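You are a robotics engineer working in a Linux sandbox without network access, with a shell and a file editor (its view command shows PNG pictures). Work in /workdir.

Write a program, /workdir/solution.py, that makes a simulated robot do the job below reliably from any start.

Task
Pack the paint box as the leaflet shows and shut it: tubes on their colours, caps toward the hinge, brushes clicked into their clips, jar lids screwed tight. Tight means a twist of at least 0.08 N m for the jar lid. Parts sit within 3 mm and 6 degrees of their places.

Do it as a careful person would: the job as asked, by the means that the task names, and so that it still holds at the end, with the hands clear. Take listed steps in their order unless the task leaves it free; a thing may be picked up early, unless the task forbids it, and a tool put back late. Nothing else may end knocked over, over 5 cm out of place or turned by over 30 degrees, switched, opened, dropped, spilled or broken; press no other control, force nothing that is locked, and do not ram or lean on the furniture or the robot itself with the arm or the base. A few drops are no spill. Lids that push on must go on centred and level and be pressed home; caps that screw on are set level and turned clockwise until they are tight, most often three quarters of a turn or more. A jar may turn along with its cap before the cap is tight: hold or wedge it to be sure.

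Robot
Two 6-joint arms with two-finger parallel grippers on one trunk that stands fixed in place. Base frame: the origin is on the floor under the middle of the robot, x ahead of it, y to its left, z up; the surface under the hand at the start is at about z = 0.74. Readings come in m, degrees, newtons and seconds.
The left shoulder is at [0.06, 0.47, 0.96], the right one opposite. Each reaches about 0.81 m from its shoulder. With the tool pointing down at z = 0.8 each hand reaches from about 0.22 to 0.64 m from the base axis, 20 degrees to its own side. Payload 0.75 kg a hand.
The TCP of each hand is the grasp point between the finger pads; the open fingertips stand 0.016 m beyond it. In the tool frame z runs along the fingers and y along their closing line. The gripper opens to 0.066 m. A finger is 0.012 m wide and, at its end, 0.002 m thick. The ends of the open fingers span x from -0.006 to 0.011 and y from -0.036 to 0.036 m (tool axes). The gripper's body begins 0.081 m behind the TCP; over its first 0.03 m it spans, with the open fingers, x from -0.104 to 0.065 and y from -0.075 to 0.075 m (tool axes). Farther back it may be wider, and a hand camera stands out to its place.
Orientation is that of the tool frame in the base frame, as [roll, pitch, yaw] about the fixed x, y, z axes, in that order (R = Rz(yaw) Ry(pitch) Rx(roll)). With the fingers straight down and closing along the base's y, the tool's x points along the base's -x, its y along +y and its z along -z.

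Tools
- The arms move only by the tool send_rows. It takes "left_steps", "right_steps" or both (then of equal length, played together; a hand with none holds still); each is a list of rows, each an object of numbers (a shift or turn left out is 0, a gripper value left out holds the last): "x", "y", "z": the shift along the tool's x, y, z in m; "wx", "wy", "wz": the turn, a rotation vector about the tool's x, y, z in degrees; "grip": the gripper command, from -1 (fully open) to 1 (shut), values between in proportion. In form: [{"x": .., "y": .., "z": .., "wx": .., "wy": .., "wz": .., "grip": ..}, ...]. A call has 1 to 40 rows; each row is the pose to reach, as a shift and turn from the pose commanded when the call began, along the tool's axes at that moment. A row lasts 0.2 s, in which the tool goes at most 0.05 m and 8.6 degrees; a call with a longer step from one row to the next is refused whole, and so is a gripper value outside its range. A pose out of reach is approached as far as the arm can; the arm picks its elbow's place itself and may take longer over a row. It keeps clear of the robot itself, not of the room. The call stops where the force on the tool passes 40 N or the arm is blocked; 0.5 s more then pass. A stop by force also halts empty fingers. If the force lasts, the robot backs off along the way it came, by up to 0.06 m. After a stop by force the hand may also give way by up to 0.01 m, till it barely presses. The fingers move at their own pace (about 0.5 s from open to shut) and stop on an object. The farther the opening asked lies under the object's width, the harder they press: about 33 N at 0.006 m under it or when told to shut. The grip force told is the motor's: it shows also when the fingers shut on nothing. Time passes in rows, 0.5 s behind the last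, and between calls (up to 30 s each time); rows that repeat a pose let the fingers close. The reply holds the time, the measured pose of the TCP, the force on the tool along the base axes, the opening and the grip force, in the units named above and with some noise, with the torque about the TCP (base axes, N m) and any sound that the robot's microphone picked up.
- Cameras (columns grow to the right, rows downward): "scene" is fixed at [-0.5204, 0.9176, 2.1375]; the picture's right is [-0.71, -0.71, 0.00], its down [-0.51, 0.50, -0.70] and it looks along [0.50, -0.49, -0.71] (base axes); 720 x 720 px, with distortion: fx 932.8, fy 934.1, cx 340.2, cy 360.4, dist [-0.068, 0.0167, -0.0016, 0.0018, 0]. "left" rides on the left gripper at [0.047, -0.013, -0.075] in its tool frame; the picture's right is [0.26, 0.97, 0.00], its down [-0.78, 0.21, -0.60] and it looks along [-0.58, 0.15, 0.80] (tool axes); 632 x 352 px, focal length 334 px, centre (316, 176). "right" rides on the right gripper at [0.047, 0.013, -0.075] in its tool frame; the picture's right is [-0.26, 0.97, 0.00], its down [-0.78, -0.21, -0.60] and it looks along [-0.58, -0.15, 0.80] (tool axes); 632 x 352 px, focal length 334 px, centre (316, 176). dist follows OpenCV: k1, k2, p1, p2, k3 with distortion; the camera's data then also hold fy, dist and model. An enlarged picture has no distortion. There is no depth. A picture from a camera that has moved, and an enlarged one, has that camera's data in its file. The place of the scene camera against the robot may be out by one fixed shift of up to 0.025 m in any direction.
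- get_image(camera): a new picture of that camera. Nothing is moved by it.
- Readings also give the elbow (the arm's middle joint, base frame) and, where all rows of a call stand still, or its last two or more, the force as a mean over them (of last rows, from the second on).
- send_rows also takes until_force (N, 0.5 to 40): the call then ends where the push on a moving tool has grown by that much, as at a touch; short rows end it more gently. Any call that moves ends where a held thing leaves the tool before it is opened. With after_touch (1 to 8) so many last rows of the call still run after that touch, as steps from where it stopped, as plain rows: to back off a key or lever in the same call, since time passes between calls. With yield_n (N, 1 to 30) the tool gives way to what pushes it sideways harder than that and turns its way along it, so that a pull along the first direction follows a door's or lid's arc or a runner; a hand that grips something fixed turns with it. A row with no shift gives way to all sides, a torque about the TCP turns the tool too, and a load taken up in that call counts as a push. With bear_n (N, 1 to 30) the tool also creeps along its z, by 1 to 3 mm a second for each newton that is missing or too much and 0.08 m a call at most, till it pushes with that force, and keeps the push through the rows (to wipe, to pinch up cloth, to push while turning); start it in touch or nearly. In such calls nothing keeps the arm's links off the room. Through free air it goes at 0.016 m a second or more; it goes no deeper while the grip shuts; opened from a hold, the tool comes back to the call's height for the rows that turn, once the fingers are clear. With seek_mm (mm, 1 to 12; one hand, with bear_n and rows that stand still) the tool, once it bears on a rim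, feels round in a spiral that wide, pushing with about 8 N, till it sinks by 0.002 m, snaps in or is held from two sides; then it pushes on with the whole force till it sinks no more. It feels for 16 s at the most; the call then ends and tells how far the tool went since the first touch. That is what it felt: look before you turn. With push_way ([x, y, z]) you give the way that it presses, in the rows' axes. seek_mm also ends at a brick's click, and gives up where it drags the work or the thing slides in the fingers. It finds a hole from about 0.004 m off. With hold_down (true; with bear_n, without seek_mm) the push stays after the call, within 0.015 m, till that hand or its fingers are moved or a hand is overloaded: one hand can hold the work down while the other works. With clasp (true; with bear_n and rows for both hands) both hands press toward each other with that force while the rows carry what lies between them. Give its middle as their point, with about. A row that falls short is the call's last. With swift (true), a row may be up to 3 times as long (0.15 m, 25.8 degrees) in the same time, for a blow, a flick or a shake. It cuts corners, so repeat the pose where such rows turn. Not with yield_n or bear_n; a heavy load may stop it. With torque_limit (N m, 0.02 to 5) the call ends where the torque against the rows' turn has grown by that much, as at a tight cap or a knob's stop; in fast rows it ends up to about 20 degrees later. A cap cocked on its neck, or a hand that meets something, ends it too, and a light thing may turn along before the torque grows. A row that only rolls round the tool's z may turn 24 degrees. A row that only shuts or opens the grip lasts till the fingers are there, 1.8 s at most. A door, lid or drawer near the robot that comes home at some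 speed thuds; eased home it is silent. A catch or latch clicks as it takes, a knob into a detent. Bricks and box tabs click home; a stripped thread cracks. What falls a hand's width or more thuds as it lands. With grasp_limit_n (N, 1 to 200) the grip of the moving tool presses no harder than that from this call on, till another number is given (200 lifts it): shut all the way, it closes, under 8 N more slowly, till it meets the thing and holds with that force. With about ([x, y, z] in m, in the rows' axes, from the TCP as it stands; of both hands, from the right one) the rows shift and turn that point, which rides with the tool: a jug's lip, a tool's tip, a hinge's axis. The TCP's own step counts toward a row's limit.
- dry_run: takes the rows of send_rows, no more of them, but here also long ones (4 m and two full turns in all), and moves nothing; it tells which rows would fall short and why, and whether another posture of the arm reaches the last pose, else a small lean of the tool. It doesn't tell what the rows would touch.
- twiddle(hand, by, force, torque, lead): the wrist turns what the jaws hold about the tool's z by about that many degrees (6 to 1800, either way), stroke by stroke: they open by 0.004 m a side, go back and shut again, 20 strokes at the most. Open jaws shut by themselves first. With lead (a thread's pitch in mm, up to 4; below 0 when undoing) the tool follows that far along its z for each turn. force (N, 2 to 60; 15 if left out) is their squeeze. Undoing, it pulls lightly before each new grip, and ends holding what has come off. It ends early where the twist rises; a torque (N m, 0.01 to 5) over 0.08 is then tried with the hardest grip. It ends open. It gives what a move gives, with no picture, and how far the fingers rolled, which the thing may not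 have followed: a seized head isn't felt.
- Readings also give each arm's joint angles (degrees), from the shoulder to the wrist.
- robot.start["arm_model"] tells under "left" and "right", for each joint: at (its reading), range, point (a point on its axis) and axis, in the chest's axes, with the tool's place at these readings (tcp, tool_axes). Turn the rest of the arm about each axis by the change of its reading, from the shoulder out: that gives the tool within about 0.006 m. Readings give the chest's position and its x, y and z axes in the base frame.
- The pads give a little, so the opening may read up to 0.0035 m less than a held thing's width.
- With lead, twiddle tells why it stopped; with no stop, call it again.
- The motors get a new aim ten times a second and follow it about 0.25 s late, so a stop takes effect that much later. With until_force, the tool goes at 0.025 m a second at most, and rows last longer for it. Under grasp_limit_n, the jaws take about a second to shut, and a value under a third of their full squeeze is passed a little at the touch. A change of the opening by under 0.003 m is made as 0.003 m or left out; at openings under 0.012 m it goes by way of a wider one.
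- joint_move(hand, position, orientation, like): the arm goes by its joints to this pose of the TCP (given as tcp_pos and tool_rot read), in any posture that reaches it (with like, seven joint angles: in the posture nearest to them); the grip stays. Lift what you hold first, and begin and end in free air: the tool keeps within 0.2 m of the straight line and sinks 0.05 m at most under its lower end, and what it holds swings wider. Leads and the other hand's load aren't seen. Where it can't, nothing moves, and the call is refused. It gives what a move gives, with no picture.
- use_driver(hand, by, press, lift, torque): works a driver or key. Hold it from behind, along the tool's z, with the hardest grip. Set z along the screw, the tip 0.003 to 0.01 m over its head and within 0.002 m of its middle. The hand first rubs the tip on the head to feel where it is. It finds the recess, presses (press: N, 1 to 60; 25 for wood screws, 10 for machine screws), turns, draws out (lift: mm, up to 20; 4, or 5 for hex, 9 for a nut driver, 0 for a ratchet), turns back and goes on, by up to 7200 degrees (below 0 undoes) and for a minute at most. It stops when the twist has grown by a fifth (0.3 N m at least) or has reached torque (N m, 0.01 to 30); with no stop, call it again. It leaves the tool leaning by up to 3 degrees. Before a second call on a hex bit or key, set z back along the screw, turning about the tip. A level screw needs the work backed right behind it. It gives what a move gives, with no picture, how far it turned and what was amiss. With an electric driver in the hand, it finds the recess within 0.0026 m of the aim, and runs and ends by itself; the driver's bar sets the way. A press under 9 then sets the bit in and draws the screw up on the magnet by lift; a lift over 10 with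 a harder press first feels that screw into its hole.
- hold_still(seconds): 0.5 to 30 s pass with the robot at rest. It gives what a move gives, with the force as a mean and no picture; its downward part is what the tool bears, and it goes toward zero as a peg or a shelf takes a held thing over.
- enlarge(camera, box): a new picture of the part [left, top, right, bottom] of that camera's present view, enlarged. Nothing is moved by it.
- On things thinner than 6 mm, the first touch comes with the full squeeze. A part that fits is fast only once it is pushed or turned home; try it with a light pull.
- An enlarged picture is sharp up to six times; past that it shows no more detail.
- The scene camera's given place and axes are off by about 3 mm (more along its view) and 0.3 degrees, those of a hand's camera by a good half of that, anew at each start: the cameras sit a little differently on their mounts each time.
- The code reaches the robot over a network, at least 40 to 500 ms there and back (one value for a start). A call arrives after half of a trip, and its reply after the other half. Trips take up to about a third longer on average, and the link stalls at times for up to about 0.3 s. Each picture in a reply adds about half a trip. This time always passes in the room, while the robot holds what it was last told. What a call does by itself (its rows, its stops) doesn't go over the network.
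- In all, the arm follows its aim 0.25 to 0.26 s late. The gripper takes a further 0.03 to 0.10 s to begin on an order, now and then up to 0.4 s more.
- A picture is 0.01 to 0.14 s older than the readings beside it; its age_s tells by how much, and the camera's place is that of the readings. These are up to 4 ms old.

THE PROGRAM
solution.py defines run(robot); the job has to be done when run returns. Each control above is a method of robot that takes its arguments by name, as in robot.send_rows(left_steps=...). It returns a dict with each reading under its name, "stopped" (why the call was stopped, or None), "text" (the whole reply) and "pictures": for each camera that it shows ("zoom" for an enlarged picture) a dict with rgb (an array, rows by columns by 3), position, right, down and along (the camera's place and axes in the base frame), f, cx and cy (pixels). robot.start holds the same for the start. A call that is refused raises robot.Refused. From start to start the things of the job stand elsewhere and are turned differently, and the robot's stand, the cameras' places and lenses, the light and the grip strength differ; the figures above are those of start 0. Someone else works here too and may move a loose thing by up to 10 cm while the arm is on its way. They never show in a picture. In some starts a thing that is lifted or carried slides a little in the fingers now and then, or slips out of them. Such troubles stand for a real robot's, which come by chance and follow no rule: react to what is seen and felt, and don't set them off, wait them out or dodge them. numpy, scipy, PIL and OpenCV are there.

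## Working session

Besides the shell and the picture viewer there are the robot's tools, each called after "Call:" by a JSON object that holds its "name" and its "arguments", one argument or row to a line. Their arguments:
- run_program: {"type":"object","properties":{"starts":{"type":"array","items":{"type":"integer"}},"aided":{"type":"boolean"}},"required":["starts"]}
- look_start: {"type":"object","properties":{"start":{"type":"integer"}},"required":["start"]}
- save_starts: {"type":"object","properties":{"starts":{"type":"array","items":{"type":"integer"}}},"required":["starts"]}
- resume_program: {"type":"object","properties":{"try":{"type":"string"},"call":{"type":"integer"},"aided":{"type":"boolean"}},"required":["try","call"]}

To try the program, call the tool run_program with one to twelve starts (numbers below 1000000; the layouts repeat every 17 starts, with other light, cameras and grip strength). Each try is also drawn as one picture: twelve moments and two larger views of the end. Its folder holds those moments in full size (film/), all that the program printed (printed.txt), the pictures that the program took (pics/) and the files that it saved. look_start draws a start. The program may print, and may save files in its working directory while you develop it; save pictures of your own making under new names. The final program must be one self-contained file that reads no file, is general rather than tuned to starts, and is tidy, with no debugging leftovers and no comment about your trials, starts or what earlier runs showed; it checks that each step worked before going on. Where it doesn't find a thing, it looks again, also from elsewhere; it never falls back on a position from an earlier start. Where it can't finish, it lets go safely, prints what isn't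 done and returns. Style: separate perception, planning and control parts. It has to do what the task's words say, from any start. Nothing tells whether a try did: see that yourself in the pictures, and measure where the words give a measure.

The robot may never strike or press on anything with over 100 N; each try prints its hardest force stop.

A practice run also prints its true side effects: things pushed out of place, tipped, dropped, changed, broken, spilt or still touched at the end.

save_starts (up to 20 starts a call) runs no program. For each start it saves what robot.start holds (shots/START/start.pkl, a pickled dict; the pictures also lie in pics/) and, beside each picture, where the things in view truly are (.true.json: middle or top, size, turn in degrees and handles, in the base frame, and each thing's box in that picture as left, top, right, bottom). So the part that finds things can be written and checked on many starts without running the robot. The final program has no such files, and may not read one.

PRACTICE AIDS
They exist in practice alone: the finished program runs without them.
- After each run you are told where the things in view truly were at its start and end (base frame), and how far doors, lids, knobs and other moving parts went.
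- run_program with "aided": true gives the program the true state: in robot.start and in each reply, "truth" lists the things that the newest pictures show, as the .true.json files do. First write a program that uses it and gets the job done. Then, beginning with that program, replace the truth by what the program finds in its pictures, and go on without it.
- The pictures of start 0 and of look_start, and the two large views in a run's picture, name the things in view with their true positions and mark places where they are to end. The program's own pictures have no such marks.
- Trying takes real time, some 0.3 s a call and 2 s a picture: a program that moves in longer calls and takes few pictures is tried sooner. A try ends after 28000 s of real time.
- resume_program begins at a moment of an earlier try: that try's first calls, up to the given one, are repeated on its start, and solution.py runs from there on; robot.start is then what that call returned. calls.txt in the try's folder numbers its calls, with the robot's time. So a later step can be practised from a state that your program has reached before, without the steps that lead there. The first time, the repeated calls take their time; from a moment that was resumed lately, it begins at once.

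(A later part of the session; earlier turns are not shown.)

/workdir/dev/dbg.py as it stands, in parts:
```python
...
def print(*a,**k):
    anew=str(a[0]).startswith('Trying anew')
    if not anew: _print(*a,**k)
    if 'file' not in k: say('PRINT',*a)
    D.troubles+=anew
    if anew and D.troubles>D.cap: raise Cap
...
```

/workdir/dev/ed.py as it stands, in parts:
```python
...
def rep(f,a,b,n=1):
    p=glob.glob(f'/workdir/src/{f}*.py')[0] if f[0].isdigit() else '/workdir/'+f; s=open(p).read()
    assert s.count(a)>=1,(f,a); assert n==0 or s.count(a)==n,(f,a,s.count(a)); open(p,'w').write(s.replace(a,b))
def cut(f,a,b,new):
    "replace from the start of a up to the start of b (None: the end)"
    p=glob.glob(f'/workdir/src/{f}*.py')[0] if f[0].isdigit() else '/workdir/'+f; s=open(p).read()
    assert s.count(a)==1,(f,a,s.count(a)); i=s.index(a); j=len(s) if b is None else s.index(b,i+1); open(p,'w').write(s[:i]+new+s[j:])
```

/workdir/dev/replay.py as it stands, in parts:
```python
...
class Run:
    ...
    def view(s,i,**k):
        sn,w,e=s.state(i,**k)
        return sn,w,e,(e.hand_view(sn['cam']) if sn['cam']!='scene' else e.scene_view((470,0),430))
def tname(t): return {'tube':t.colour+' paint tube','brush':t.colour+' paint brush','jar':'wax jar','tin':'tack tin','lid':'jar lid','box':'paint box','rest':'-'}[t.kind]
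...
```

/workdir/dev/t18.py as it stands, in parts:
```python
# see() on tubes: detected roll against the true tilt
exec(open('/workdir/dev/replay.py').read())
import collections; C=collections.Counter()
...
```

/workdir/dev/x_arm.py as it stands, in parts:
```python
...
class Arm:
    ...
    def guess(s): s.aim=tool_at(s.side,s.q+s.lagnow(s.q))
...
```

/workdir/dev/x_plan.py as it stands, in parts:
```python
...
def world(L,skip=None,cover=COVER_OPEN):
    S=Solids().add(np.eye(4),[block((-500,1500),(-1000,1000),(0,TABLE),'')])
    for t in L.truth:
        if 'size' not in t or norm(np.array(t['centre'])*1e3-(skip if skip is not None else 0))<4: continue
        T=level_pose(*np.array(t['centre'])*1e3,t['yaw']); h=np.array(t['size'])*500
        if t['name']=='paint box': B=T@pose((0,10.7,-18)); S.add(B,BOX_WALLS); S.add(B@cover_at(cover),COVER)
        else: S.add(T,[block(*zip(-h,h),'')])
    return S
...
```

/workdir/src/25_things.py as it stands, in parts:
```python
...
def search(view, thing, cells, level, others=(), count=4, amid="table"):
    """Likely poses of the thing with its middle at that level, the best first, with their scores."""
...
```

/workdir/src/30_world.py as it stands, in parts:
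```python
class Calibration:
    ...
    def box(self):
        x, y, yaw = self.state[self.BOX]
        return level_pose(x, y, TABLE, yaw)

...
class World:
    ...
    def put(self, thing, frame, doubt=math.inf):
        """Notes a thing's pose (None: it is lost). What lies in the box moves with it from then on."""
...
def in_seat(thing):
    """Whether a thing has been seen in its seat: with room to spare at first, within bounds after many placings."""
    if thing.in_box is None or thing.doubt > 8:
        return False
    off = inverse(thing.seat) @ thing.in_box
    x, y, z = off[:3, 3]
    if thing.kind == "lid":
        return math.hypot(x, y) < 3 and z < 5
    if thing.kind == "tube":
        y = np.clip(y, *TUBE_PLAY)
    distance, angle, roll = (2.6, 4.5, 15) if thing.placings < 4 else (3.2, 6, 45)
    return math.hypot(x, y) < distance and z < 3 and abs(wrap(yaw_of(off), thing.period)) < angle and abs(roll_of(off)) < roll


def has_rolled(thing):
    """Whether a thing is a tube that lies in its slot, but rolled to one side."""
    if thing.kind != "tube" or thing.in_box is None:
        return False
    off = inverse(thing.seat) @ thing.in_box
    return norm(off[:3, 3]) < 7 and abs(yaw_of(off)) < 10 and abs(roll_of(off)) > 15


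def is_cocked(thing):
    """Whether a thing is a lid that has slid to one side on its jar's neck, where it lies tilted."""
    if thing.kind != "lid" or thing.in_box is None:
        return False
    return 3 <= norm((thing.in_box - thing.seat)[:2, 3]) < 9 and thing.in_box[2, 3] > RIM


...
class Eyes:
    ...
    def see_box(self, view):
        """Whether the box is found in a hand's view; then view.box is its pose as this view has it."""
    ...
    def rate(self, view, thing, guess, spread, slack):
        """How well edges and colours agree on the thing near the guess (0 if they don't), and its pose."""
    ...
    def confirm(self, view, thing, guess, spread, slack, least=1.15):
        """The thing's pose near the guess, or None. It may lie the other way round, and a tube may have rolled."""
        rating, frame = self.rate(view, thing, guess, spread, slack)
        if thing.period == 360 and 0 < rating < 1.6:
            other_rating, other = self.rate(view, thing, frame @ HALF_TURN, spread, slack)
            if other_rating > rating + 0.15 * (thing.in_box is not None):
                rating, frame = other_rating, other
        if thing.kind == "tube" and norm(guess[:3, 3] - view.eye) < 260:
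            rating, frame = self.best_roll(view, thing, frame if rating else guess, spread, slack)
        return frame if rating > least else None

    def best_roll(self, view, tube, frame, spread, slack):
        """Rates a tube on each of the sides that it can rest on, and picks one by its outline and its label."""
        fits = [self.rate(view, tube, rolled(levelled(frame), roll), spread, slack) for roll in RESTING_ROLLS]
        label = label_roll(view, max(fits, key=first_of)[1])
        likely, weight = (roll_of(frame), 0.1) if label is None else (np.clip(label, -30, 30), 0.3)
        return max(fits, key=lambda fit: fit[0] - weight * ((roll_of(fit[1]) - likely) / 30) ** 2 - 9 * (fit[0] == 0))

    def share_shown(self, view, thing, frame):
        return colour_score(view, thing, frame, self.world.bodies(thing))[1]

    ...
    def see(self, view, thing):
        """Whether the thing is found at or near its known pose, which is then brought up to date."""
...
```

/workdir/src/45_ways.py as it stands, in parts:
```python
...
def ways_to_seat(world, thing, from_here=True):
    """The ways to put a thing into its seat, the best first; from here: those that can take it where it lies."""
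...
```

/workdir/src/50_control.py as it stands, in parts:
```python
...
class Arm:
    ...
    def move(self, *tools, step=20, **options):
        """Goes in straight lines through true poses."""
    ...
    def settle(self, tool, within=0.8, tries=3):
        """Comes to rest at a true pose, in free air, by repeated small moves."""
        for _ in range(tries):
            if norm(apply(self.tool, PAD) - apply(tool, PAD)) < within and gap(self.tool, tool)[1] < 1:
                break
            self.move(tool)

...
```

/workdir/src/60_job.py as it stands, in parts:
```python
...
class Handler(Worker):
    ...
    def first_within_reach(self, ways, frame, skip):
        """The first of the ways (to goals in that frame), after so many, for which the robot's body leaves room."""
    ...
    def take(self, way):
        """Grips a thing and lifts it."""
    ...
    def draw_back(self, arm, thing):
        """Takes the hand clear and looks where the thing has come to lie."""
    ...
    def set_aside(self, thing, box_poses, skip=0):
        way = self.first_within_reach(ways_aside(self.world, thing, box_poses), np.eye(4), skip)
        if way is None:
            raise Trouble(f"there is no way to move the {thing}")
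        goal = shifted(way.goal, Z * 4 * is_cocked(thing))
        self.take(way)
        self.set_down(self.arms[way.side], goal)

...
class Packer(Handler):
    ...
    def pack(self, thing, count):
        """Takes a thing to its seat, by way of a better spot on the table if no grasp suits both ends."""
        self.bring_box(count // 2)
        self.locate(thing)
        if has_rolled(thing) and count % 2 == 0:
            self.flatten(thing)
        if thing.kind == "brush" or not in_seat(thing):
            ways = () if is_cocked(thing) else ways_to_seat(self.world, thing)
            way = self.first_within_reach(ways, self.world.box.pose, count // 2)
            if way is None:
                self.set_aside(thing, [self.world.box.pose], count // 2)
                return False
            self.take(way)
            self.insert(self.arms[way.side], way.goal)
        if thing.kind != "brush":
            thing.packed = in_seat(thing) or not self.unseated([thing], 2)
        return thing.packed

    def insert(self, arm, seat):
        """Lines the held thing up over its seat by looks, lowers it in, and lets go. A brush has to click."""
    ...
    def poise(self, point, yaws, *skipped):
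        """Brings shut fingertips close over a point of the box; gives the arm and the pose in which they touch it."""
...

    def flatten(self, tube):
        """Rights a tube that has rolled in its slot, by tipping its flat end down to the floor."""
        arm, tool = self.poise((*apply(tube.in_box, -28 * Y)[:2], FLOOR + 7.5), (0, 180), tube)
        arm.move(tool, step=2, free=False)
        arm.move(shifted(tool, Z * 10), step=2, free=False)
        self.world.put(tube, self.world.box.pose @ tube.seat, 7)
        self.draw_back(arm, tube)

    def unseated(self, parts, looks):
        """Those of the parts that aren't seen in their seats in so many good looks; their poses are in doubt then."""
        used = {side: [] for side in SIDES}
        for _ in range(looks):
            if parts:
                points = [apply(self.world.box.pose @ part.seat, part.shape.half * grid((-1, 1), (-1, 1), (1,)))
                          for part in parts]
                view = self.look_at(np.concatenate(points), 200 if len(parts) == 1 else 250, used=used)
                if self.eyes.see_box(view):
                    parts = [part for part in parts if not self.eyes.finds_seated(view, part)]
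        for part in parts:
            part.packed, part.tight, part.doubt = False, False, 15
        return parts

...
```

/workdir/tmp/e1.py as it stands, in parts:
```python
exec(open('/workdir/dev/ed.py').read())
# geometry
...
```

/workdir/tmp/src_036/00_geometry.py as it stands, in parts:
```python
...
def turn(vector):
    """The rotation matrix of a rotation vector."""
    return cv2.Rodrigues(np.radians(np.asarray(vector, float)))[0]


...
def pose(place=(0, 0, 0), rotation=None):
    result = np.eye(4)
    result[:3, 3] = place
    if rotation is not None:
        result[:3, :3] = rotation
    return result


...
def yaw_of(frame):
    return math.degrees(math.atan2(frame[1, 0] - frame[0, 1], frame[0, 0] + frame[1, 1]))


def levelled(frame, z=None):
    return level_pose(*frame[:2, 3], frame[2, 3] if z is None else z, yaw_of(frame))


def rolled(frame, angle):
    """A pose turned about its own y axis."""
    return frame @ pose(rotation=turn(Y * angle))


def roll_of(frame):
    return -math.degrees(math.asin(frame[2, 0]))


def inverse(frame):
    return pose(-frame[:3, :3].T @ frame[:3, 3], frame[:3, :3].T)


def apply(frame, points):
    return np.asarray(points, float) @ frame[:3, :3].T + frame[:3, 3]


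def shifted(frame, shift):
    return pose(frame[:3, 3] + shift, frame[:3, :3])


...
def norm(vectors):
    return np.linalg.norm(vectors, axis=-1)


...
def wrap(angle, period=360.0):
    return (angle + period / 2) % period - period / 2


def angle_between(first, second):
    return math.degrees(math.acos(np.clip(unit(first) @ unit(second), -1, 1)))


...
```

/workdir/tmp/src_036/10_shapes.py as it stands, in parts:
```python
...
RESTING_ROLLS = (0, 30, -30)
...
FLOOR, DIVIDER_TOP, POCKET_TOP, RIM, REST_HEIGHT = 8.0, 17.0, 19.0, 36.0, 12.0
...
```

```bash
cd /workdir; python3 dev/sum.py 038 2200 -v; grep -v boxfit runs/038*/log.txt | cut -c1-170 | head -60
```

```text
038_start1 [706]righting white tube | [716]righted [ 2.3  0.8 -0.5 -2. ] tilt 0 | [716]x0 packed white tube True (array([ 1.3, 0.9, 0. , -2.6]), 0) true [ 2.3 0.8 -0.5 -2. ] tilt 0 | [718]righting yellow tube | [727]righted [ 0.3  1.9  0.5 -1. ] tilt 11 | [729]!the yellow tube is not where it was. | [761]survey yellow tube | [770]!the yellow tube is not where it was. | [803]survey yellow tube | [810]!the yellow tube is not to be found. | [845]survey yellow tube | [852]x0 packed yellow tube True (array([ 0.6, 1. , -0. , -1.5]), 0) true [ 0.3 1.9 0.5 -1. ] tilt 11 | [854]righting orange tube | [864]righted [ 0.3  2.   0.5 -1. ] tilt 10 | [864]x0 packed orange tube True (array([0.4, 1.5, 0. , 0.4]), 0) true [ 0.3 2. 0.5 -1. ] tilt 10 | [897]heard: thud'] | shut True | [911]The paint box is packed and shut. | [911]calls 911 pics 76 real 1711 cpu 92 sim 1876.7 

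[704] ===== pack white tube 0 t=1245 real=1120
[706]   righting white tube
[711]      settled [ 0.6 -0.4  0.8] 0.2
[711]   poised left (np.float64(-122.18110868919165), np.float64(-80.06075171238061), 15.5) tilt 0 [ -51.   26.  112.   -0.   45. -138.]
[716]      ok white tube sup 0.79 n 136 col 0.83 sh 0.94 [326.3 167.4 757.5] err [ 4.3 -0.6  0.5 -0.6] 0 4.900052622983182
[716]   righted [ 2.3  0.8 -0.5 -2. ] tilt 0
[716]   packed white tube True (array([ 1.3,  0.9,  0. , -2.6]), 0) true [ 2.3  0.8 -0.5 -2. ] tilt 0
[716] ===== pack yellow tube 0 t=1272 real=1147
[718]      ok yellow tube sup 0.81 n 175 col 0.61 sh 1.00 [325.1 141.4 757.5] err [ 5.1  0.4  0.5 -1.3] -30 -31.91222616377071
[718]   righting yellow tube
[722]      settled [-0.2 -0.6  0.9] 0.2
[722]   poised left (np.float64(-96.83225439366377), np.float64(-78.24368612428876), 15.5) tilt 0 [ -53.   28.  107.   -0.   48. -141.]
[727]      NO yellow tube sup 0.50 n 189 col 0.52 sh 0.77 [325.7 136.5 757.1] err [ 3.7 -0.5 -0.9  0.3] -30 None
[727]      NO yellow tube sup 0.51 n 185 col 0.53 sh 0.78 [325.7 136.6 757. ] err [ 3.7 -0.4 -1.   0.3] -30 None
[727]   righted [ 0.3  1.9  0.5 -1. ] tilt 11
[727]   take yellow tube left [324.5 135.8 757.5] tilt 0 [-51.  33. 101.   0.  46. 131.]
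[729]      NO yellow tube sup 0.42 n 182 col 0.28 sh 0.80 [325.1 135.8 757.4] err [ 3.1 -1.2 -0.6 -1.4] -30 1.4469876164428874
[729] PRINT Trying anew: the yellow tube is not where it was.
[729]   recover File "solution.py", line 2451, in pack     self.take(way)     ~~~~~~~~~^^^^^   File "solution.py", line 2723, in g     r=f(s,*a,**k)   File "solution.py",
[732] ===== pack yellow tube 1 t=1302 real=1179
[734]   seek_in_box yellow tube False 
[736]   seek_in_box yellow tube False 
[739]   seek_in_box yellow tube False 
[761]   surveyed edge 232.0 box [372.2  41.8] white tube:3 yellow tube:inf orange tube:15 red tube:4 purple tube:4 blue tube:4 green tube:4 red brush:3 blue brush:3 black
[763]   seek_in_box yellow tube False 
[765]   seek_in_box yellow tube True [ 4.9 -2.4 -4.8 -0.9]
[768]   take yellow tube left [324.6 136.4 757.5] tilt 0 [-51.  33. 101.   0.  46. 138.]
[770]      NO yellow tube sup 0.47 n 195 col 0.32 sh 0.80 [325.8 135.2 758. ] err [ 3.8 -1.8  0.  -0.9] -30 3.002302310394492
[770]      NO yellow tube sup 0.30 n 168 col 0.35 sh 0.73 [326.4 136.2 759.3] err [  4.4  -0.8   1.3 -13.3] -30 -30.761477762798826
[770] PRINT Trying anew: the yellow tube is not where it was.
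[770]   recover File "solution.py", line 2451, in pack     self.take(way)     ~~~~~~~~~^^^^^   File "solution.py", line 2723, in g     r=f(s,*a,**k)   File "solution.py",
[773] ===== pack yellow tube 2 t=1448 real=1306
[775]   seek_in_box yellow tube False 
[777]   seek_in_box yellow tube False 
[780]   seek_in_box yellow tube False 
[803]   surveyed edge 232.0 box [372.5  41.4] white tube:3 yellow tube:inf orange tube:15 red tube:4 purple tube:4 blue tube:4 green tube:4 red brush:3 blue brush:3 black
[805]   seek_in_box yellow tube False 
[807]   seek_in_box yellow tube False 
[810]   seek_in_box yellow tube False 
[810] PRINT Trying anew: the yellow tube is not to be found.
[810]   recover  File "solution.py", line 2429, in attempt     if step(*arguments, count):        ~~~~^^^^^^^^^^^^^^^^^^^   File "solution.py", line 2723, in g     r=f(s,
[813] ===== pack yellow tube 3 t=1596 real=1435
[815]   seek_in_box yellow tube False 
[818]   seek_in_box yellow tube False 
[822]   seek_in_box yellow tube False 
[845]   surveyed edge 232.0 box [372.7  41.2] white tube:3 yellow tube:inf orange tube:15 red tube:4 purple tube:4 blue tube:4 green tube:4 red brush:3 blue brush:3 black
[847]   seek_in_box yellow tube False 
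[849]   seek_in_box yellow tube True [ 5.8 -2.6 -3.8 -0.5]
[852]   packed yellow tube True (array([ 0.6,  1. , -0. , -1.5]), 0) true [ 0.3  1.9  0.5 -1. ] tilt 11
[852] ===== pack orange tube 0 t=1751 real=1571
[854]   righting orange tube
[859]      settled [ 0.2 -0.6  0.5] 0.1
[859]   poised left (np.float64(-62.91785696629783), np.float64(-77.79265323150041), 15.5) tilt 0 [ -56.   32.  100.   -0.   51. -144.]
[864]      ok orange tube sup 0.68 n 195 col 0.52 sh 0.80 [325.6 101.5 757.5] err [ 4.6 -2.5 -0.5  1.2] 0 None
[864]   righted [ 0.3  2.   0.5 -1. ] tilt 10
[864]   packed orange tube True (array([0.4, 1.5, 0. , 0.4]), 0) true [ 0.3  2.   0.5 -1. ] tilt 10
[864] ===== inspect t=1770 real=1594
[869]      ok white tube sup 0.76 n 119 col 0.75 sh 0.70 [328.1 164.6 757.5] err [ 6.1 -3.4  0.5 -0.6] 0 None
[869]      NO yellow tube sup 0.55 n 201 col 0.34 sh 0.89 [326.2 133.7 757.8] err [ 4.2 -3.3 -0.2 -8.1] -30 3.3923166970013967
[869]      NO yellow tube sup 0.42 n 194 col 0.32 sh 0.92 [326.4 134.8 759.2] err [ 4.4 -2.2  1.2 -9.6] -30 2.110526055082679
```

```bash
cd /workdir && grep -n "RESTING_ROLLS\|def roll_of\|def rolled\|def levelled" -A3 src/00* src/10* | cut -c1-150 | head -40; cat dev/t18.py; cat > tmp/e.py <<'EOF'
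exec(open('/workdir/dev/ed.py').read())
rep('30','''        fits = [self.rate(view, tube, rolled(levelled(frame), roll), spread, slack) for roll in RESTING_ROLLS]
''','''        fits = [self.rate(view, tube, rolled(levelled(frame), roll), spread, slack) for roll in RESTING_ROLLS]
        rating, tipped = self.rate(view, tube, levelled(frame) @ TIPPED, spread, slack)
        fits.append((max(rating - 0.12, 0), tipped))
''')
rep('30','''if thing.kind == "tube" and norm(guess[:3, 3] - view.eye) < 260:''','''if thing.kind == "tube" and norm(guess[:3, 3] - view.eye) < (260 if rating else 320):''')
cut('30','''    distance, angle, roll = (2.6''','''def is_cocked(thing):''','''    distance, angle, tilt = (2.6, 4.5, 6) if thing.placings < 4 else (3.2, 6, 45)
    return math.hypot(x, y) < distance and z < 3 and abs(wrap(yaw_of(off), thing.period)) < angle and tilt_of(off) < tilt


def lies_tilted(thing):
    """Whether a thing is a tube that lies in its slot, but rolled to one side or tipped on to its flat end."""
    if thing.kind != "tube" or thing.in_box is None:
        return False
    off = inverse(thing.seat) @ thing.in_box
    return norm(off[:3, 3]) < 7 and abs(yaw_of(off)) < 10 and tilt_of(off) >= 6


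''')
rep('00','def roll_of(','''def tilt_of(frame):
    return angle_between(frame[:3, 2], Z)


def roll_of(''')
rep('60','has_rolled(thing)','lies_tilted(thing)')
cut('60','    def flatten(self, tube):','    def unseated(','''    def flatten(self, tube):
        """Rights a tube that lies tilted in its slot: its flat end is tipped to the floor, and then its round end."""
        flat_end, round_end = (*apply(tube.in_box, -28 * Y)[:2], FLOOR + 7.5), apply(tube.seat, (0, 27, 9))
        arm, tool = self.poise(flat_end, (0, 180), tube)
        second = shifted(tool, self.world.box.pose[:3, :3] @ (round_end - flat_end))
        arm.move(tool, step=2, free=False)
        arm.move(shifted(tool, Z * 26), step=4, free=False)
        arm.settle(shifted(second, Z * 14), within=1.2)
        arm.move(second, step=2, free=False)
        self.world.put(tube, self.world.box.pose @ tube.seat, 7)
        self.draw_back(arm, tube)

''')
import re
s=open('src/10_shapes.py').read(); m=re.search(r'^RESTING_ROLLS.*\n',s,re.M); print(m[0])
open('src/10_shapes.py','w').write(s.replace(m[0],m[0]+'TIPPED = pose(0.4 * Z, turn(10.5 * X))\n'))
EOF
python3 tmp/e.py; cat > dev/t26.py <<'EOF'
# tubes in the box: seen tilt against true tilt
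exec(open('/workdir/dev/replay.py').read())
import collections
for name in sys.argv[1:]:
    nm,st=name.split(':'); R=Run(nm+'*'); C=collections.Counter()
    for i,sn in list(enumerate(R.snaps))[::int(st)]:
        if sn['file'] is None or sn['cam']=='scene': continue
        sn,w,e,v=R.view(i)
        if not e.see_box(v): continue
        for t in w.tubes:
            T=[x for x in sn['truth'] if x['name']==tname(t)]
            if not T or abs(T[0]['centre'][2]-.7575)>.0015: continue
            w.put(t,w.box.pose@t.seat,7)
            if norm(t.pose[:3,3]-v.eye)>300 or e.share_shown(v,t,t.pose)<.6: continue
            ok=e.see(v,t); C[(str(t)[:3] if T[0]['tilt']>3 else '',10*round(T[0]['tilt']/10),10*round(tilt_of(t.pose)/10) if ok else None)]+=1
    print(nm,sorted(C.items(),key=str))
EOF
(python3 dev/t26.py 037_start3:3 033_start11:4 > tmp/o1.txt &); python3 dev/t26.py 038:1; sleep 15; cat tmp/o1.txt
```

```text
src/00_geometry.py:65:def levelled(frame, z=None):
src/00_geometry.py-66-    return level_pose(*frame[:2, 3], frame[2, 3] if z is None else z, yaw_of(frame))
src/00_geometry.py-67-
src/00_geometry.py-68-
src/00_geometry.py:69:def rolled(frame, angle):
src/00_geometry.py-70-    """A pose turned about its own y axis."""
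src/00_geometry.py-71-    return frame @ pose(rotation=turn(Y * angle))
src/00_geometry.py-72-
--
src/00_geometry.py:74:def roll_of(frame):
src/00_geometry.py-75-    return -math.degrees(math.asin(frame[2, 0]))
src/00_geometry.py-76-
src/00_geometry.py-77-
--
src/10_shapes.py:17:RESTING_ROLLS = (0, 30, -30)
src/10_shapes.py-18-CLIP_X = (-67.0, 13.0)
src/10_shapes.py-19-CLIP_Y = 26.1 + 27.0 * np.arange(3)
src/10_shapes.py-20-POCKETS = ((117.0, -67.0, 17.6), (117.0, -14.0, 17.6), (117.0, 55.0, 25.6))
# see() on tubes: detected roll against the true tilt
exec(open('/workdir/dev/replay.py').read())
import collections; C=collections.Counter()
for name in sys.argv[1:]:
    nm,a,b=name.split(':'); R=Run(nm+'*')
    for i,sn in enumerate(R.snaps):
        if sn['cam']=='scene' or sn['file'] is None or not int(a)<=sn['n']<=int(b): continue
        sn,w,e,v=R.view(i); e.see_box(v)
        B=tru(sn['truth'],w.box)
        if B is None: continue
        for t in w.tubes:
            x=[x for x in sn['truth'] if x['name']==tname(t)]
            if not x or sn['held'][sn['cam']][0]==w.parts.index(t): continue
            T=w.box.pose@inverse(B)@tpose(x[0]); T=level_pose(*T[:3,3],yaw_of(T)); far=norm(T[:3,3]-v.eye)
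            if far>255 or e.share_shown(v,t,T)<.45: continue
            w.put(t,T,5); ok=e.see(v,t); r=round(roll_of(t.pose)); good=ok and (abs(r)>15)==(x[0]['tilt']>15); C[x[0]['tilt']>15,good]+=1
            if not good: print(nm,sn['n'],t,'tilt',x[0]['tilt'],'far %.0f sh %.2f'%(far,e.share_shown(v,t,T)),ok,r)
print(C)
RESTING_ROLLS = (0, 30, -30)

038 [(('', 0, 0), 80), (('ora', 10, 0), 2), (('ora', 10, 10), 3), (('ora', 30, 0), 2), (('ora', 30, 30), 10), (('whi', 30, 30), 2), (('yel', 10, 0), 3), (('yel', 10, 10), 13), (('yel', 30, 30), 3)]
037_start3 [(('', 0, 0), 15)]
033_start11 [(('', 0, 0), 16)]
```

```bash
cd /workdir && cat > tmp/e.py <<'EOF'
exec(open('/workdir/dev/ed.py').read())
cut('30','def lies_tilted(thing):','def is_cocked(thing):','''def in_slot(thing):
    """Whether a thing is a tube that lies in its own slot, be it rolled to one side or tipped on to its flat end."""
    if thing.kind != "tube" or thing.in_box is None:
        return False
    off = inverse(thing.seat) @ thing.in_box
    return norm(off[:3, 3]) < 7 and abs(yaw_of(off)) < 10


''')
cut('60','''        if lies_tilted(thing) and count % 2 == 0:''','''        if thing.kind != "brush":
            thing.packed''','''        if thing.kind == "brush" or not in_seat(thing):
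            ways = () if is_cocked(thing) else ways_to_seat(self.world, thing)
            way = self.first_within_reach(ways, self.world.box.pose, count // 2)
            if in_slot(thing) and (way is None or (tilt_of(thing.in_box) > 6 and count % 2 == 0)):
                self.flatten(thing)
            elif way is None:
                self.set_aside(thing, [self.world.box.pose], count // 2)
                return False
            else:
                self.take(way)
                self.insert(self.arms[way.side], way.goal)
''')
EOF
python3 tmp/e.py; sed -n '/def pack(/,/def insert/p' src/60_job.py; dev/mk.sh dev/dbg.py dev/r0.py
```

```text
    def pack(self, thing, count):
        """Takes a thing to its seat, by way of a better spot on the table if no grasp suits both ends."""
        self.bring_box(count // 2)
        self.locate(thing)
        if thing.kind == "brush" or not in_seat(thing):
            ways = () if is_cocked(thing) else ways_to_seat(self.world, thing)
            way = self.first_within_reach(ways, self.world.box.pose, count // 2)
            if in_slot(thing) and (way is None or (tilt_of(thing.in_box) > 6 and count % 2 == 0)):
                self.flatten(thing)
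            elif way is None:
                self.set_aside(thing, [self.world.box.pose], count // 2)
                return False
            else:
                self.take(way)
                self.insert(self.arms[way.side], way.goal)
        if thing.kind != "brush":
            thing.packed = in_seat(thing) or not self.unseated([thing], 2)
        return thing.packed

    def insert(self, arm, seat):
```

Call:
{"name": "run_program", "arguments": {
  "starts": [6,8,2,4,7,9,10,13],
  "aided": true
}}

```text
start 6: the program ran to its end; ended at 1767 s after 947 calls; force stops 0; side effects: none; picture: runs/039_start6/film.png
truly, at the start (base frame, m): paint box middle [0.526, -0.043, 0.758], turned 91.0 degrees; white paint tube middle [0.485, 0.179, 0.749], turned 145.0 degrees; yellow paint tube middle [0.268, 0.076, 0.749], turned 176.0 degrees; orange paint tube middle [0.679, 0.295, 0.749], turned 105.0 degrees; red paint tube middle [0.317, 0.188, 0.749], turned 111.0 degrees; purple paint tube middle [0.406, 0.473, 0.749], turned 7.0 degrees; blue paint tube middle [0.492, 0.297, 0.749], turned -136.0 degrees; green paint tube middle [0.335, 0.346, 0.749], turned -71.0 degrees; wax jar middle [0.386, -0.562, 0.758], turned 105.0 degrees; wax jar middle [0.513, -0.474, 0.758], turned -96.0 degrees; tack tin middle [0.511, -0.403, 0.759], turned -52.0 degrees; red paint brush middle [0.515, -0.321, 0.756], turned -10.0 degrees; blue paint brush middle [0.526, -0.255, 0.756], turned -10.0 degrees; black paint brush middle [0.521, -0.288, 0.757], turned -10.0 degrees; jar lid middle [0.37, -0.348, 0.745], turned -89.0 degrees; paint box lid middle [0.357, -0.047, 0.879], turned to 105.0 degrees (shut 0.0, open 105.0)
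truly, at the end (base frame, m): paint box middle [0.345, 0.038, 0.758], turned -89.0 degrees; white paint tube middle [0.302, 0.16, 0.757], turned -89.0 degrees; yellow paint tube middle [0.302, 0.128, 0.757], turned -89.0 degrees; orange paint tube middle [0.303, 0.096, 0.757], turned -89.0 degrees; red paint tube middle [0.303, 0.062, 0.757], turned -88.0 degrees; purple paint tube middle [0.305, 0.03, 0.757], turned -88.0 degrees; blue paint tube middle [0.307, -0.004, 0.757], turned -88.0 degrees; green paint tube middle [0.308, -0.035, 0.757], turned -88.0 degrees; wax jar middle [0.292, -0.081, 0.766], turned 0.0 degrees; wax jar middle [0.345, -0.079, 0.766], turned -180.0 degrees; tack tin middle [0.415, -0.08, 0.772], turned -89.0 degrees; red paint brush middle [0.382, 0.066, 0.765], turned -89.0 degrees; blue paint brush middle [0.409, 0.066, 0.766], turned -89.0 degrees; black paint brush middle [0.436, 0.067, 0.766], turned -88.0 degrees; jar lid middle [0.292, -0.081, 0.782], turned -120.0 degrees; jar lid middle [0.345, -0.079, 0.782], turned 162.0 degrees
truly, parts that move: paint box lid turns from 0 (shut) to 105 (open) degrees: 105 at the start, 105 to 105 on the way, 105 at the end
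CAPPED
calls 947 pics 271 real 2398 cpu 189 sim 1767.4

start 8: the program ran to its end; ended at 1448 s after 915 calls; force stops 1, the hardest at 40 N; side effects: none; picture: runs/039_start8/film.png
truly, at the start (base frame, m): paint box middle [0.58, -0.046, 0.758], turned 88.0 degrees; white paint tube middle [0.722, 0.221, 0.749], turned -164.0 degrees; yellow paint tube middle [0.61, 0.17, 0.749], turned 74.0 degrees; orange paint tube middle [0.534, 0.252, 0.749], turned 105.0 degrees; red paint tube middle [0.461, 0.178, 0.749], turned -67.0 degrees; purple paint tube middle [0.411, 0.293, 0.749], turned 21.0 degrees; blue paint tube middle [0.618, 0.398, 0.749], turned 66.0 degrees; green paint tube middle [0.401, 0.509, 0.749], turned 5.0 degrees; wax jar middle [0.557, -0.399, 0.758], turned 11.0 degrees; wax jar middle [0.563, -0.577, 0.758], turned 100.0 degrees; tack tin middle [0.657, -0.386, 0.759], turned 111.0 degrees; red paint brush middle [0.522, -0.332, 0.756], turned -1.0 degrees; blue paint brush middle [0.524, -0.265, 0.756], turned -1.0 degrees; black paint brush middle [0.523, -0.299, 0.757], turned -1.0 degrees; jar lid middle [0.506, -0.481, 0.745], turned 149.0 degrees; jar lid middle [0.403, -0.544, 0.745], turned 32.0 degrees
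truly, at the end (base frame, m): paint box middle [0.447, 0.034, 0.758], turned -90.0 degrees; red paint tube middle [0.407, 0.06, 0.757], turned -90.0 degrees; purple paint tube middle [0.406, 0.027, 0.757], turned -90.0 degrees; blue paint tube middle [0.406, -0.005, 0.757], turned -90.0 degrees; green paint tube middle [0.407, -0.04, 0.757], turned -90.0 degrees; red paint brush middle [0.484, 0.061, 0.765], turned -90.0 degrees; blue paint brush middle [0.511, 0.061, 0.766], turned -90.0 degrees; black paint brush middle [0.538, 0.062, 0.767], turned -90.0 degrees
The paint box is packed and shut.
calls 915 pics 230 real 2134 cpu 140 sim 1448.0

start 2: the program ran to its end; ended at 2027 s after 1026 calls; force stops 0; side effects: none; picture: runs/039_start2/film.png
truly, at the start (base frame, m): paint box middle [0.492, 0.014, 0.758], turned -91.0 degrees; white paint tube middle [0.585, 0.222, 0.749], turned -119.0 degrees; yellow paint tube middle [0.324, 0.115, 0.749], turned 4.0 degrees; orange paint tube middle [0.686, 0.346, 0.749], turned 108.0 degrees; red paint tube middle [0.382, 0.478, 0.749], turned 142.0 degrees; purple paint tube middle [0.483, 0.471, 0.749], turned 180.0 degrees; blue paint tube middle [0.537, 0.325, 0.749], turned -44.0 degrees; green paint tube middle [0.373, 0.323, 0.749], turned -7.0 degrees; wax jar middle [0.442, -0.361, 0.758], turned -59.0 degrees; wax jar middle [0.434, -0.492, 0.758], turned -81.0 degrees; tack tin middle [0.574, -0.333, 0.759], turned -95.0 degrees; red paint brush middle [0.546, -0.252, 0.756], turned -1.0 degrees; blue paint brush middle [0.548, -0.185, 0.756], turned -1.0 degrees; black paint brush middle [0.547, -0.219, 0.757], turned -1.0 degrees; jar lid middle [0.432, -0.43,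 0.745], turned 159.0 degrees; jar lid middle [0.51, -0.51, 0.745], turned 77.0 degrees
truly, at the end (base frame, m): paint box middle [0.39, 0.055, 0.758], turned -87.0 degrees; white paint tube middle [0.344, 0.176, 0.757], turned -87.0 degrees; yellow paint tube middle [0.346, 0.144, 0.757], turned -87.0 degrees; orange paint tube middle [0.347, 0.112, 0.757], turned -87.0 degrees; red paint tube middle [0.351, 0.078, 0.757], turned -86.0 degrees; purple paint tube middle [0.351, 0.045, 0.757], turned -87.0 degrees; blue paint tube middle [0.355, 0.013, 0.757], turned -88.0 degrees; green paint tube middle [0.356, -0.021, 0.757], turned -87.0 degrees; wax jar middle [0.394, -0.062, 0.766], turned -177.0 degrees; wax jar middle [0.341, -0.065, 0.766], turned -177.0 degrees; tack tin middle [0.463, -0.059, 0.767], turned -87.0 degrees; red paint brush middle [0.426, 0.084, 0.765], turned -87.0 degrees; blue paint brush middle [0.453, 0.085, 0.766], turned -87.0 degrees; black paint brush middle [0.48, 0.087, 0.766], turned -87.0 degrees; jar lid middle [0.394, -0.062, 0.782], turned 71.0 degrees; jar lid middle [0.341, -0.065, 0.782], turned -9.0 degrees
CAPPED
calls 1026 pics 252 real 2630 cpu 166 sim 2026.7

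start 4: the program ran to its end; ended at 1495 s after 818 calls; force stops 0; side effects: none; picture: runs/039_start4/film.png
truly, at the start (base frame, m): paint box middle [0.488, -0.078, 0.758], turned -82.0 degrees; white paint tube middle [0.229, -0.098, 0.749], turned -180.0 degrees; yellow paint tube middle [0.599, 0.217, 0.749], turned 34.0 degrees; orange paint tube middle [0.359, 0.414, 0.749], turned 138.0 degrees; red paint tube middle [0.511, 0.308, 0.749], turned 72.0 degrees; purple paint tube middle [0.31, 0.299, 0.749], turned 10.0 degrees; blue paint tube middle [0.437, 0.246, 0.749], turned -96.0 degrees; green paint tube middle [0.311, 0.205, 0.749], turned 107.0 degrees; wax jar middle [0.275, -0.214, 0.758], turned -125.0 degrees; wax jar middle [0.332, -0.528, 0.758], turned 18.0 degrees; tack tin middle [0.532, -0.324, 0.759], turned -134.0 degrees; red paint brush middle [0.364, -0.364, 0.756], turned -11.0 degrees; blue paint brush middle [0.376, -0.298, 0.756], turned -11.0 degrees; black paint brush middle [0.37, -0.331, 0.757], turned -11.0 degrees; jar lid middle [0.393, -0.443, 0.745], turned 143.0 degrees; jar lid middle [0.327, -0.457, 0.745], turned 82.0 degrees
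truly, at the end (base frame, m): paint box middle [0.353, 0.001, 0.758], turned -91.0 degrees; orange paint tube middle [0.313, 0.061, 0.757], turned -91.0 degrees; red paint tube middle [0.314, 0.027, 0.757], turned -92.0 degrees; purple paint tube middle [0.313, -0.004, 0.757], turned -92.0 degrees; blue paint tube middle [0.312, -0.037, 0.757], turned -91.0 degrees; wax jar middle [0.347, -0.116, 0.766], turned 177.0 degrees; red paint brush middle [0.391, 0.027, 0.765], turned -91.0 degrees; blue paint brush middle [0.418, 0.027, 0.766], turned -91.0 degrees; black paint brush middle [0.444, 0.026, 0.767], turned -91.0 degrees; brush rest middle [0.37, -0.331, 0.748], turned -101.0 degrees
The paint box is packed and shut.
calls 818 pics 210 real 2195 cpu 132 sim 1494.6

start 7: the program ran to its end; ended at 1530 s after 761 calls; force stops 0; side effects: none; picture: runs/039_start7/film.png
truly, at the start (base frame, m): paint box middle [0.514, -0.067, 0.758], turned -90.0 degrees; white paint tube middle [0.635, 0.151, 0.749], turned 118.0 degrees; yellow paint tube middle [0.429, 0.19, 0.749], turned 4.0 degrees; orange paint tube middle [0.619, 0.343, 0.749], turned 110.0 degrees; red paint tube middle [0.324, -0.134, 0.749], turned 159.0 degrees; purple paint tube middle [0.535, 0.441, 0.749], turned 137.0 degrees; blue paint tube middle [0.519, 0.245, 0.749], turned -113.0 degrees; green paint tube middle [0.403, 0.441, 0.749], turned 34.0 degrees; wax jar middle [0.323, -0.239, 0.758], turned 3.0 degrees; wax jar middle [0.39, -0.592, 0.758], turned 98.0 degrees; tack tin middle [0.672, -0.498, 0.759], turned 177.0 degrees; red paint brush middle [0.441, -0.382, 0.756], turned -19.0 degrees; blue paint brush middle [0.463, -0.318, 0.756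], turned -19.0 degrees; black paint brush middle [0.452, -0.35, 0.757], turned -19.0 degrees; jar lid middle [0.518, -0.503, 0.745], turned 131.0 degrees; jar lid middle [0.651, -0.383, 0.745], turned -150.0 degrees
truly, at the end (base frame, m): paint box middle [0.394, 0.038, 0.758], turned -91.0 degrees; orange paint tube middle [0.356, 0.097, 0.757], turned -91.0 degrees; red paint tube middle [0.353, 0.064, 0.757], turned -91.0 degrees; purple paint tube middle [0.356, 0.031, 0.757], turned -91.0 degrees; blue paint tube middle [0.353, -0.002, 0.757], turned -91.0 degrees; green paint tube middle [0.353, -0.034, 0.757], turned -92.0 degrees; red paint brush middle [0.432, 0.064, 0.765], turned -91.0 degrees; blue paint brush middle [0.459, 0.064, 0.766], turned -91.0 degrees; black paint brush middle [0.486, 0.063, 0.766], turned -91.0 degrees; brush rest middle [0.452, -0.35, 0.748], turned -109.0 degrees
The paint box is packed and shut.
calls 761 pics 192 real 2177 cpu 126 sim 1530.0

start 9: the program ran to its end; ended at 85 s after 42 calls; force stops 0; side effects: none; picture: runs/039_start9/film.png
truly, at the start (base frame, m): paint box middle [0.544, 0.07, 0.758], turned 87.0 degrees; white paint tube middle [0.653, 0.32, 0.749], turned 78.0 degrees; yellow paint tube middle [0.374, 0.274, 0.749], turned 82.0 degrees; orange paint tube middle [0.536, 0.319, 0.749], turned 125.0 degrees; red paint tube middle [0.55, 0.517, 0.749], turned -119.0 degrees; purple paint tube middle [0.367, 0.511, 0.749], turned 135.0 degrees; blue paint tube middle [0.372, 0.356, 0.749], turned 96.0 degrees; green paint tube middle [0.506, 0.427, 0.749], turned 96.0 degrees; wax jar middle [0.324, -0.18, 0.758], turned 148.0 degrees; wax jar middle [0.59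, -0.365, 0.758], turned 107.0 degrees; tack tin middle [0.368, -0.316, 0.759], turned 117.0 degrees; red paint brush middle [0.492, -0.252, 0.756], turned -8.0 degrees; blue paint brush middle [0.502, -0.186, 0.756], turned -8.0 degrees; black paint brush middle [0.497, -0.219, 0.757], turned -8.0 degrees; jar lid middle [0.348, -0.248, 0.745], turned 91.0 degrees; jar lid middle [0.363, -0.397, 0.745], turned 45.0 degrees
truly, at the end (base frame, m): paint box middle [0.544, 0.07, 0.758], turned 87.0 degrees; white paint tube middle [0.653, 0.32, 0.749], turned 78.0 degrees; yellow paint tube middle [0.374, 0.274, 0.749], turned 82.0 degrees; orange paint tube middle [0.536, 0.319, 0.749], turned 125.0 degrees; red paint tube middle [0.55, 0.517, 0.749], turned -119.0 degrees; purple paint tube middle [0.367, 0.511, 0.749], turned 135.0 degrees; blue paint tube middle [0.372, 0.356, 0.749], turned 96.0 degrees; green paint tube middle [0.506, 0.427, 0.749], turned 96.0 degrees; wax jar middle [0.324, -0.18, 0.758], turned 148.0 degrees; tack tin middle [0.368, -0.316, 0.759], turned 117.0 degrees; red paint brush middle [0.492, -0.252, 0.756], turned -8.0 degrees; jar lid middle [0.348, -0.248, 0.745], turned 91.0 degrees; jar lid middle [0.363, -0.397, 0.745], turned 45.0 degrees
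Not done: the box was not found, so nothing is packed.
calls 42 pics 12 real 161 cpu 37 sim 84.6

start 10: the program ran to its end; ended at 1879 s after 869 calls; force stops 0; side effects: none; picture: runs/039_start10/film.png
truly, at the start (base frame, m): paint box middle [0.522, 0.027, 0.758], turned 104.0 degrees; white paint tube middle [0.495, 0.259, 0.749], turned 100.0 degrees; yellow paint tube middle [0.373, 0.236, 0.749], turned 79.0 degrees; orange paint tube middle [0.421, 0.396, 0.749], turned 87.0 degrees; red paint tube middle [0.292, 0.337, 0.749], turned -173.0 degrees; purple paint tube middle [0.337, 0.518, 0.749], turned -100.0 degrees; blue paint tube middle [0.618, 0.337, 0.749], turned -140.0 degrees; green paint tube middle [0.5, 0.498, 0.749], turned 146.0 degrees; wax jar middle [0.294, -0.081, 0.758], turned 111.0 degrees; wax jar middle [0.332, -0.142, 0.758], turned -13.0 degrees; tack tin middle [0.364, -0.413, 0.759], turned -77.0 degrees; red paint brush middle [0.441, -0.27, 0.756], turned 5.0 degrees; blue paint brush middle [0.435, -0.204, 0.756], turned 5.0 degrees; black paint brush middle [0.438, -0.237, 0.757], turned 5.0 degrees; jar lid middle [0.444, -0.357, 0.745], turned 160.0 degrees; jar lid middle [0.563, -0.358, 0.745], turned 113.0 degrees
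truly, at the end (base frame, m): paint box middle [0.356, 0.066, 0.758], turned -88.0 degrees; orange paint tube middle [0.316, 0.123, 0.757], turned -89.0 degrees; red paint tube middle [0.317, 0.09, 0.757], turned -89.0 degrees; purple paint tube middle [0.316, 0.058, 0.757], turned -89.0 degrees; blue paint tube middle [0.317, 0.024, 0.757], turned -89.0 degrees; red paint brush middle [0.393, 0.094, 0.765], turned -88.0 degrees; blue paint brush middle [0.42, 0.094, 0.766], turned -89.0 degrees; black paint brush middle [0.447, 0.095, 0.766], turned -88.0 degrees
truly, parts that move: paint box lid turns from 0 (shut) to 105 (open) degrees: 105 at the start, -0 to 105 on the way, -0 at the end
The paint box is packed and shut.
calls 869 pics 232 real 2581 cpu 182 sim 1879.1

start 13: the program ran to its end; ended at 1514 s after 851 calls; force stops 0; side effects: none; picture: runs/039_start13/film.png
truly, at the start (base frame, m): paint box middle [0.413, 0.006, 0.758], turned -89.0 degrees; white paint tube middle [0.367, 0.29, 0.749], turned 102.0 degrees; yellow paint tube middle [0.272, 0.49, 0.749], turned -59.0 degrees; orange paint tube middle [0.504, 0.395, 0.749], turned 123.0 degrees; red paint tube middle [0.265, 0.23, 0.749], turned -160.0 degrees; purple paint tube middle [0.398, 0.429, 0.749], turned -14.0 degrees; blue paint tube middle [0.619, 0.219, 0.749], turned 68.0 degrees; green paint tube middle [0.24, 0.051, 0.749], turned -6.0 degrees; wax jar middle [0.55, -0.387, 0.758], turned -94.0 degrees; wax jar middle [0.556, -0.242, 0.758], turned 142.0 degrees; tack tin middle [0.23, -0.218, 0.759], turned 148.0 degrees; red paint brush middle [0.38, -0.29, 0.756], turned -4.0 degrees; blue paint brush middle [0.384, -0.223, 0.756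], turned -4.0 degrees; black paint brush middle [0.382, -0.257, 0.757], turned -4.0 degrees; jar lid middle [0.237, -0.3, 0.745], turned -121.0 degrees; jar lid middle [0.455, -0.535, 0.745], turned 85.0 degrees
truly, at the end (base frame, m): paint box middle [0.344, 0.002, 0.758], turned -91.0 degrees; white paint tube middle [0.307, 0.127, 0.757], turned -91.0 degrees; yellow paint tube middle [0.305, 0.096, 0.757], turned -91.0 degrees; orange paint tube middle [0.305, 0.062, 0.757], turned -91.0 degrees; red paint tube middle [0.304, 0.028, 0.757], turned -91.0 degrees; purple paint tube middle [0.304, -0.005, 0.757], turned -91.0 degrees; blue paint tube middle [0.304, -0.037, 0.757], turned -91.0 degrees; green paint tube middle [0.304, -0.07, 0.757], turned -91.0 degrees; wax jar middle [0.286, -0.114, 0.766], turned 89.0 degrees; red paint brush middle [0.382, 0.029, 0.765], turned -91.0 degrees; blue paint brush middle [0.409, 0.028, 0.766], turned -91.0 degrees; black paint brush middle [0.436, 0.028, 0.766], turned -91.0 degrees
The paint box is packed and shut.
calls 851 pics 218 real 2260 cpu 155 sim 1513.7
```

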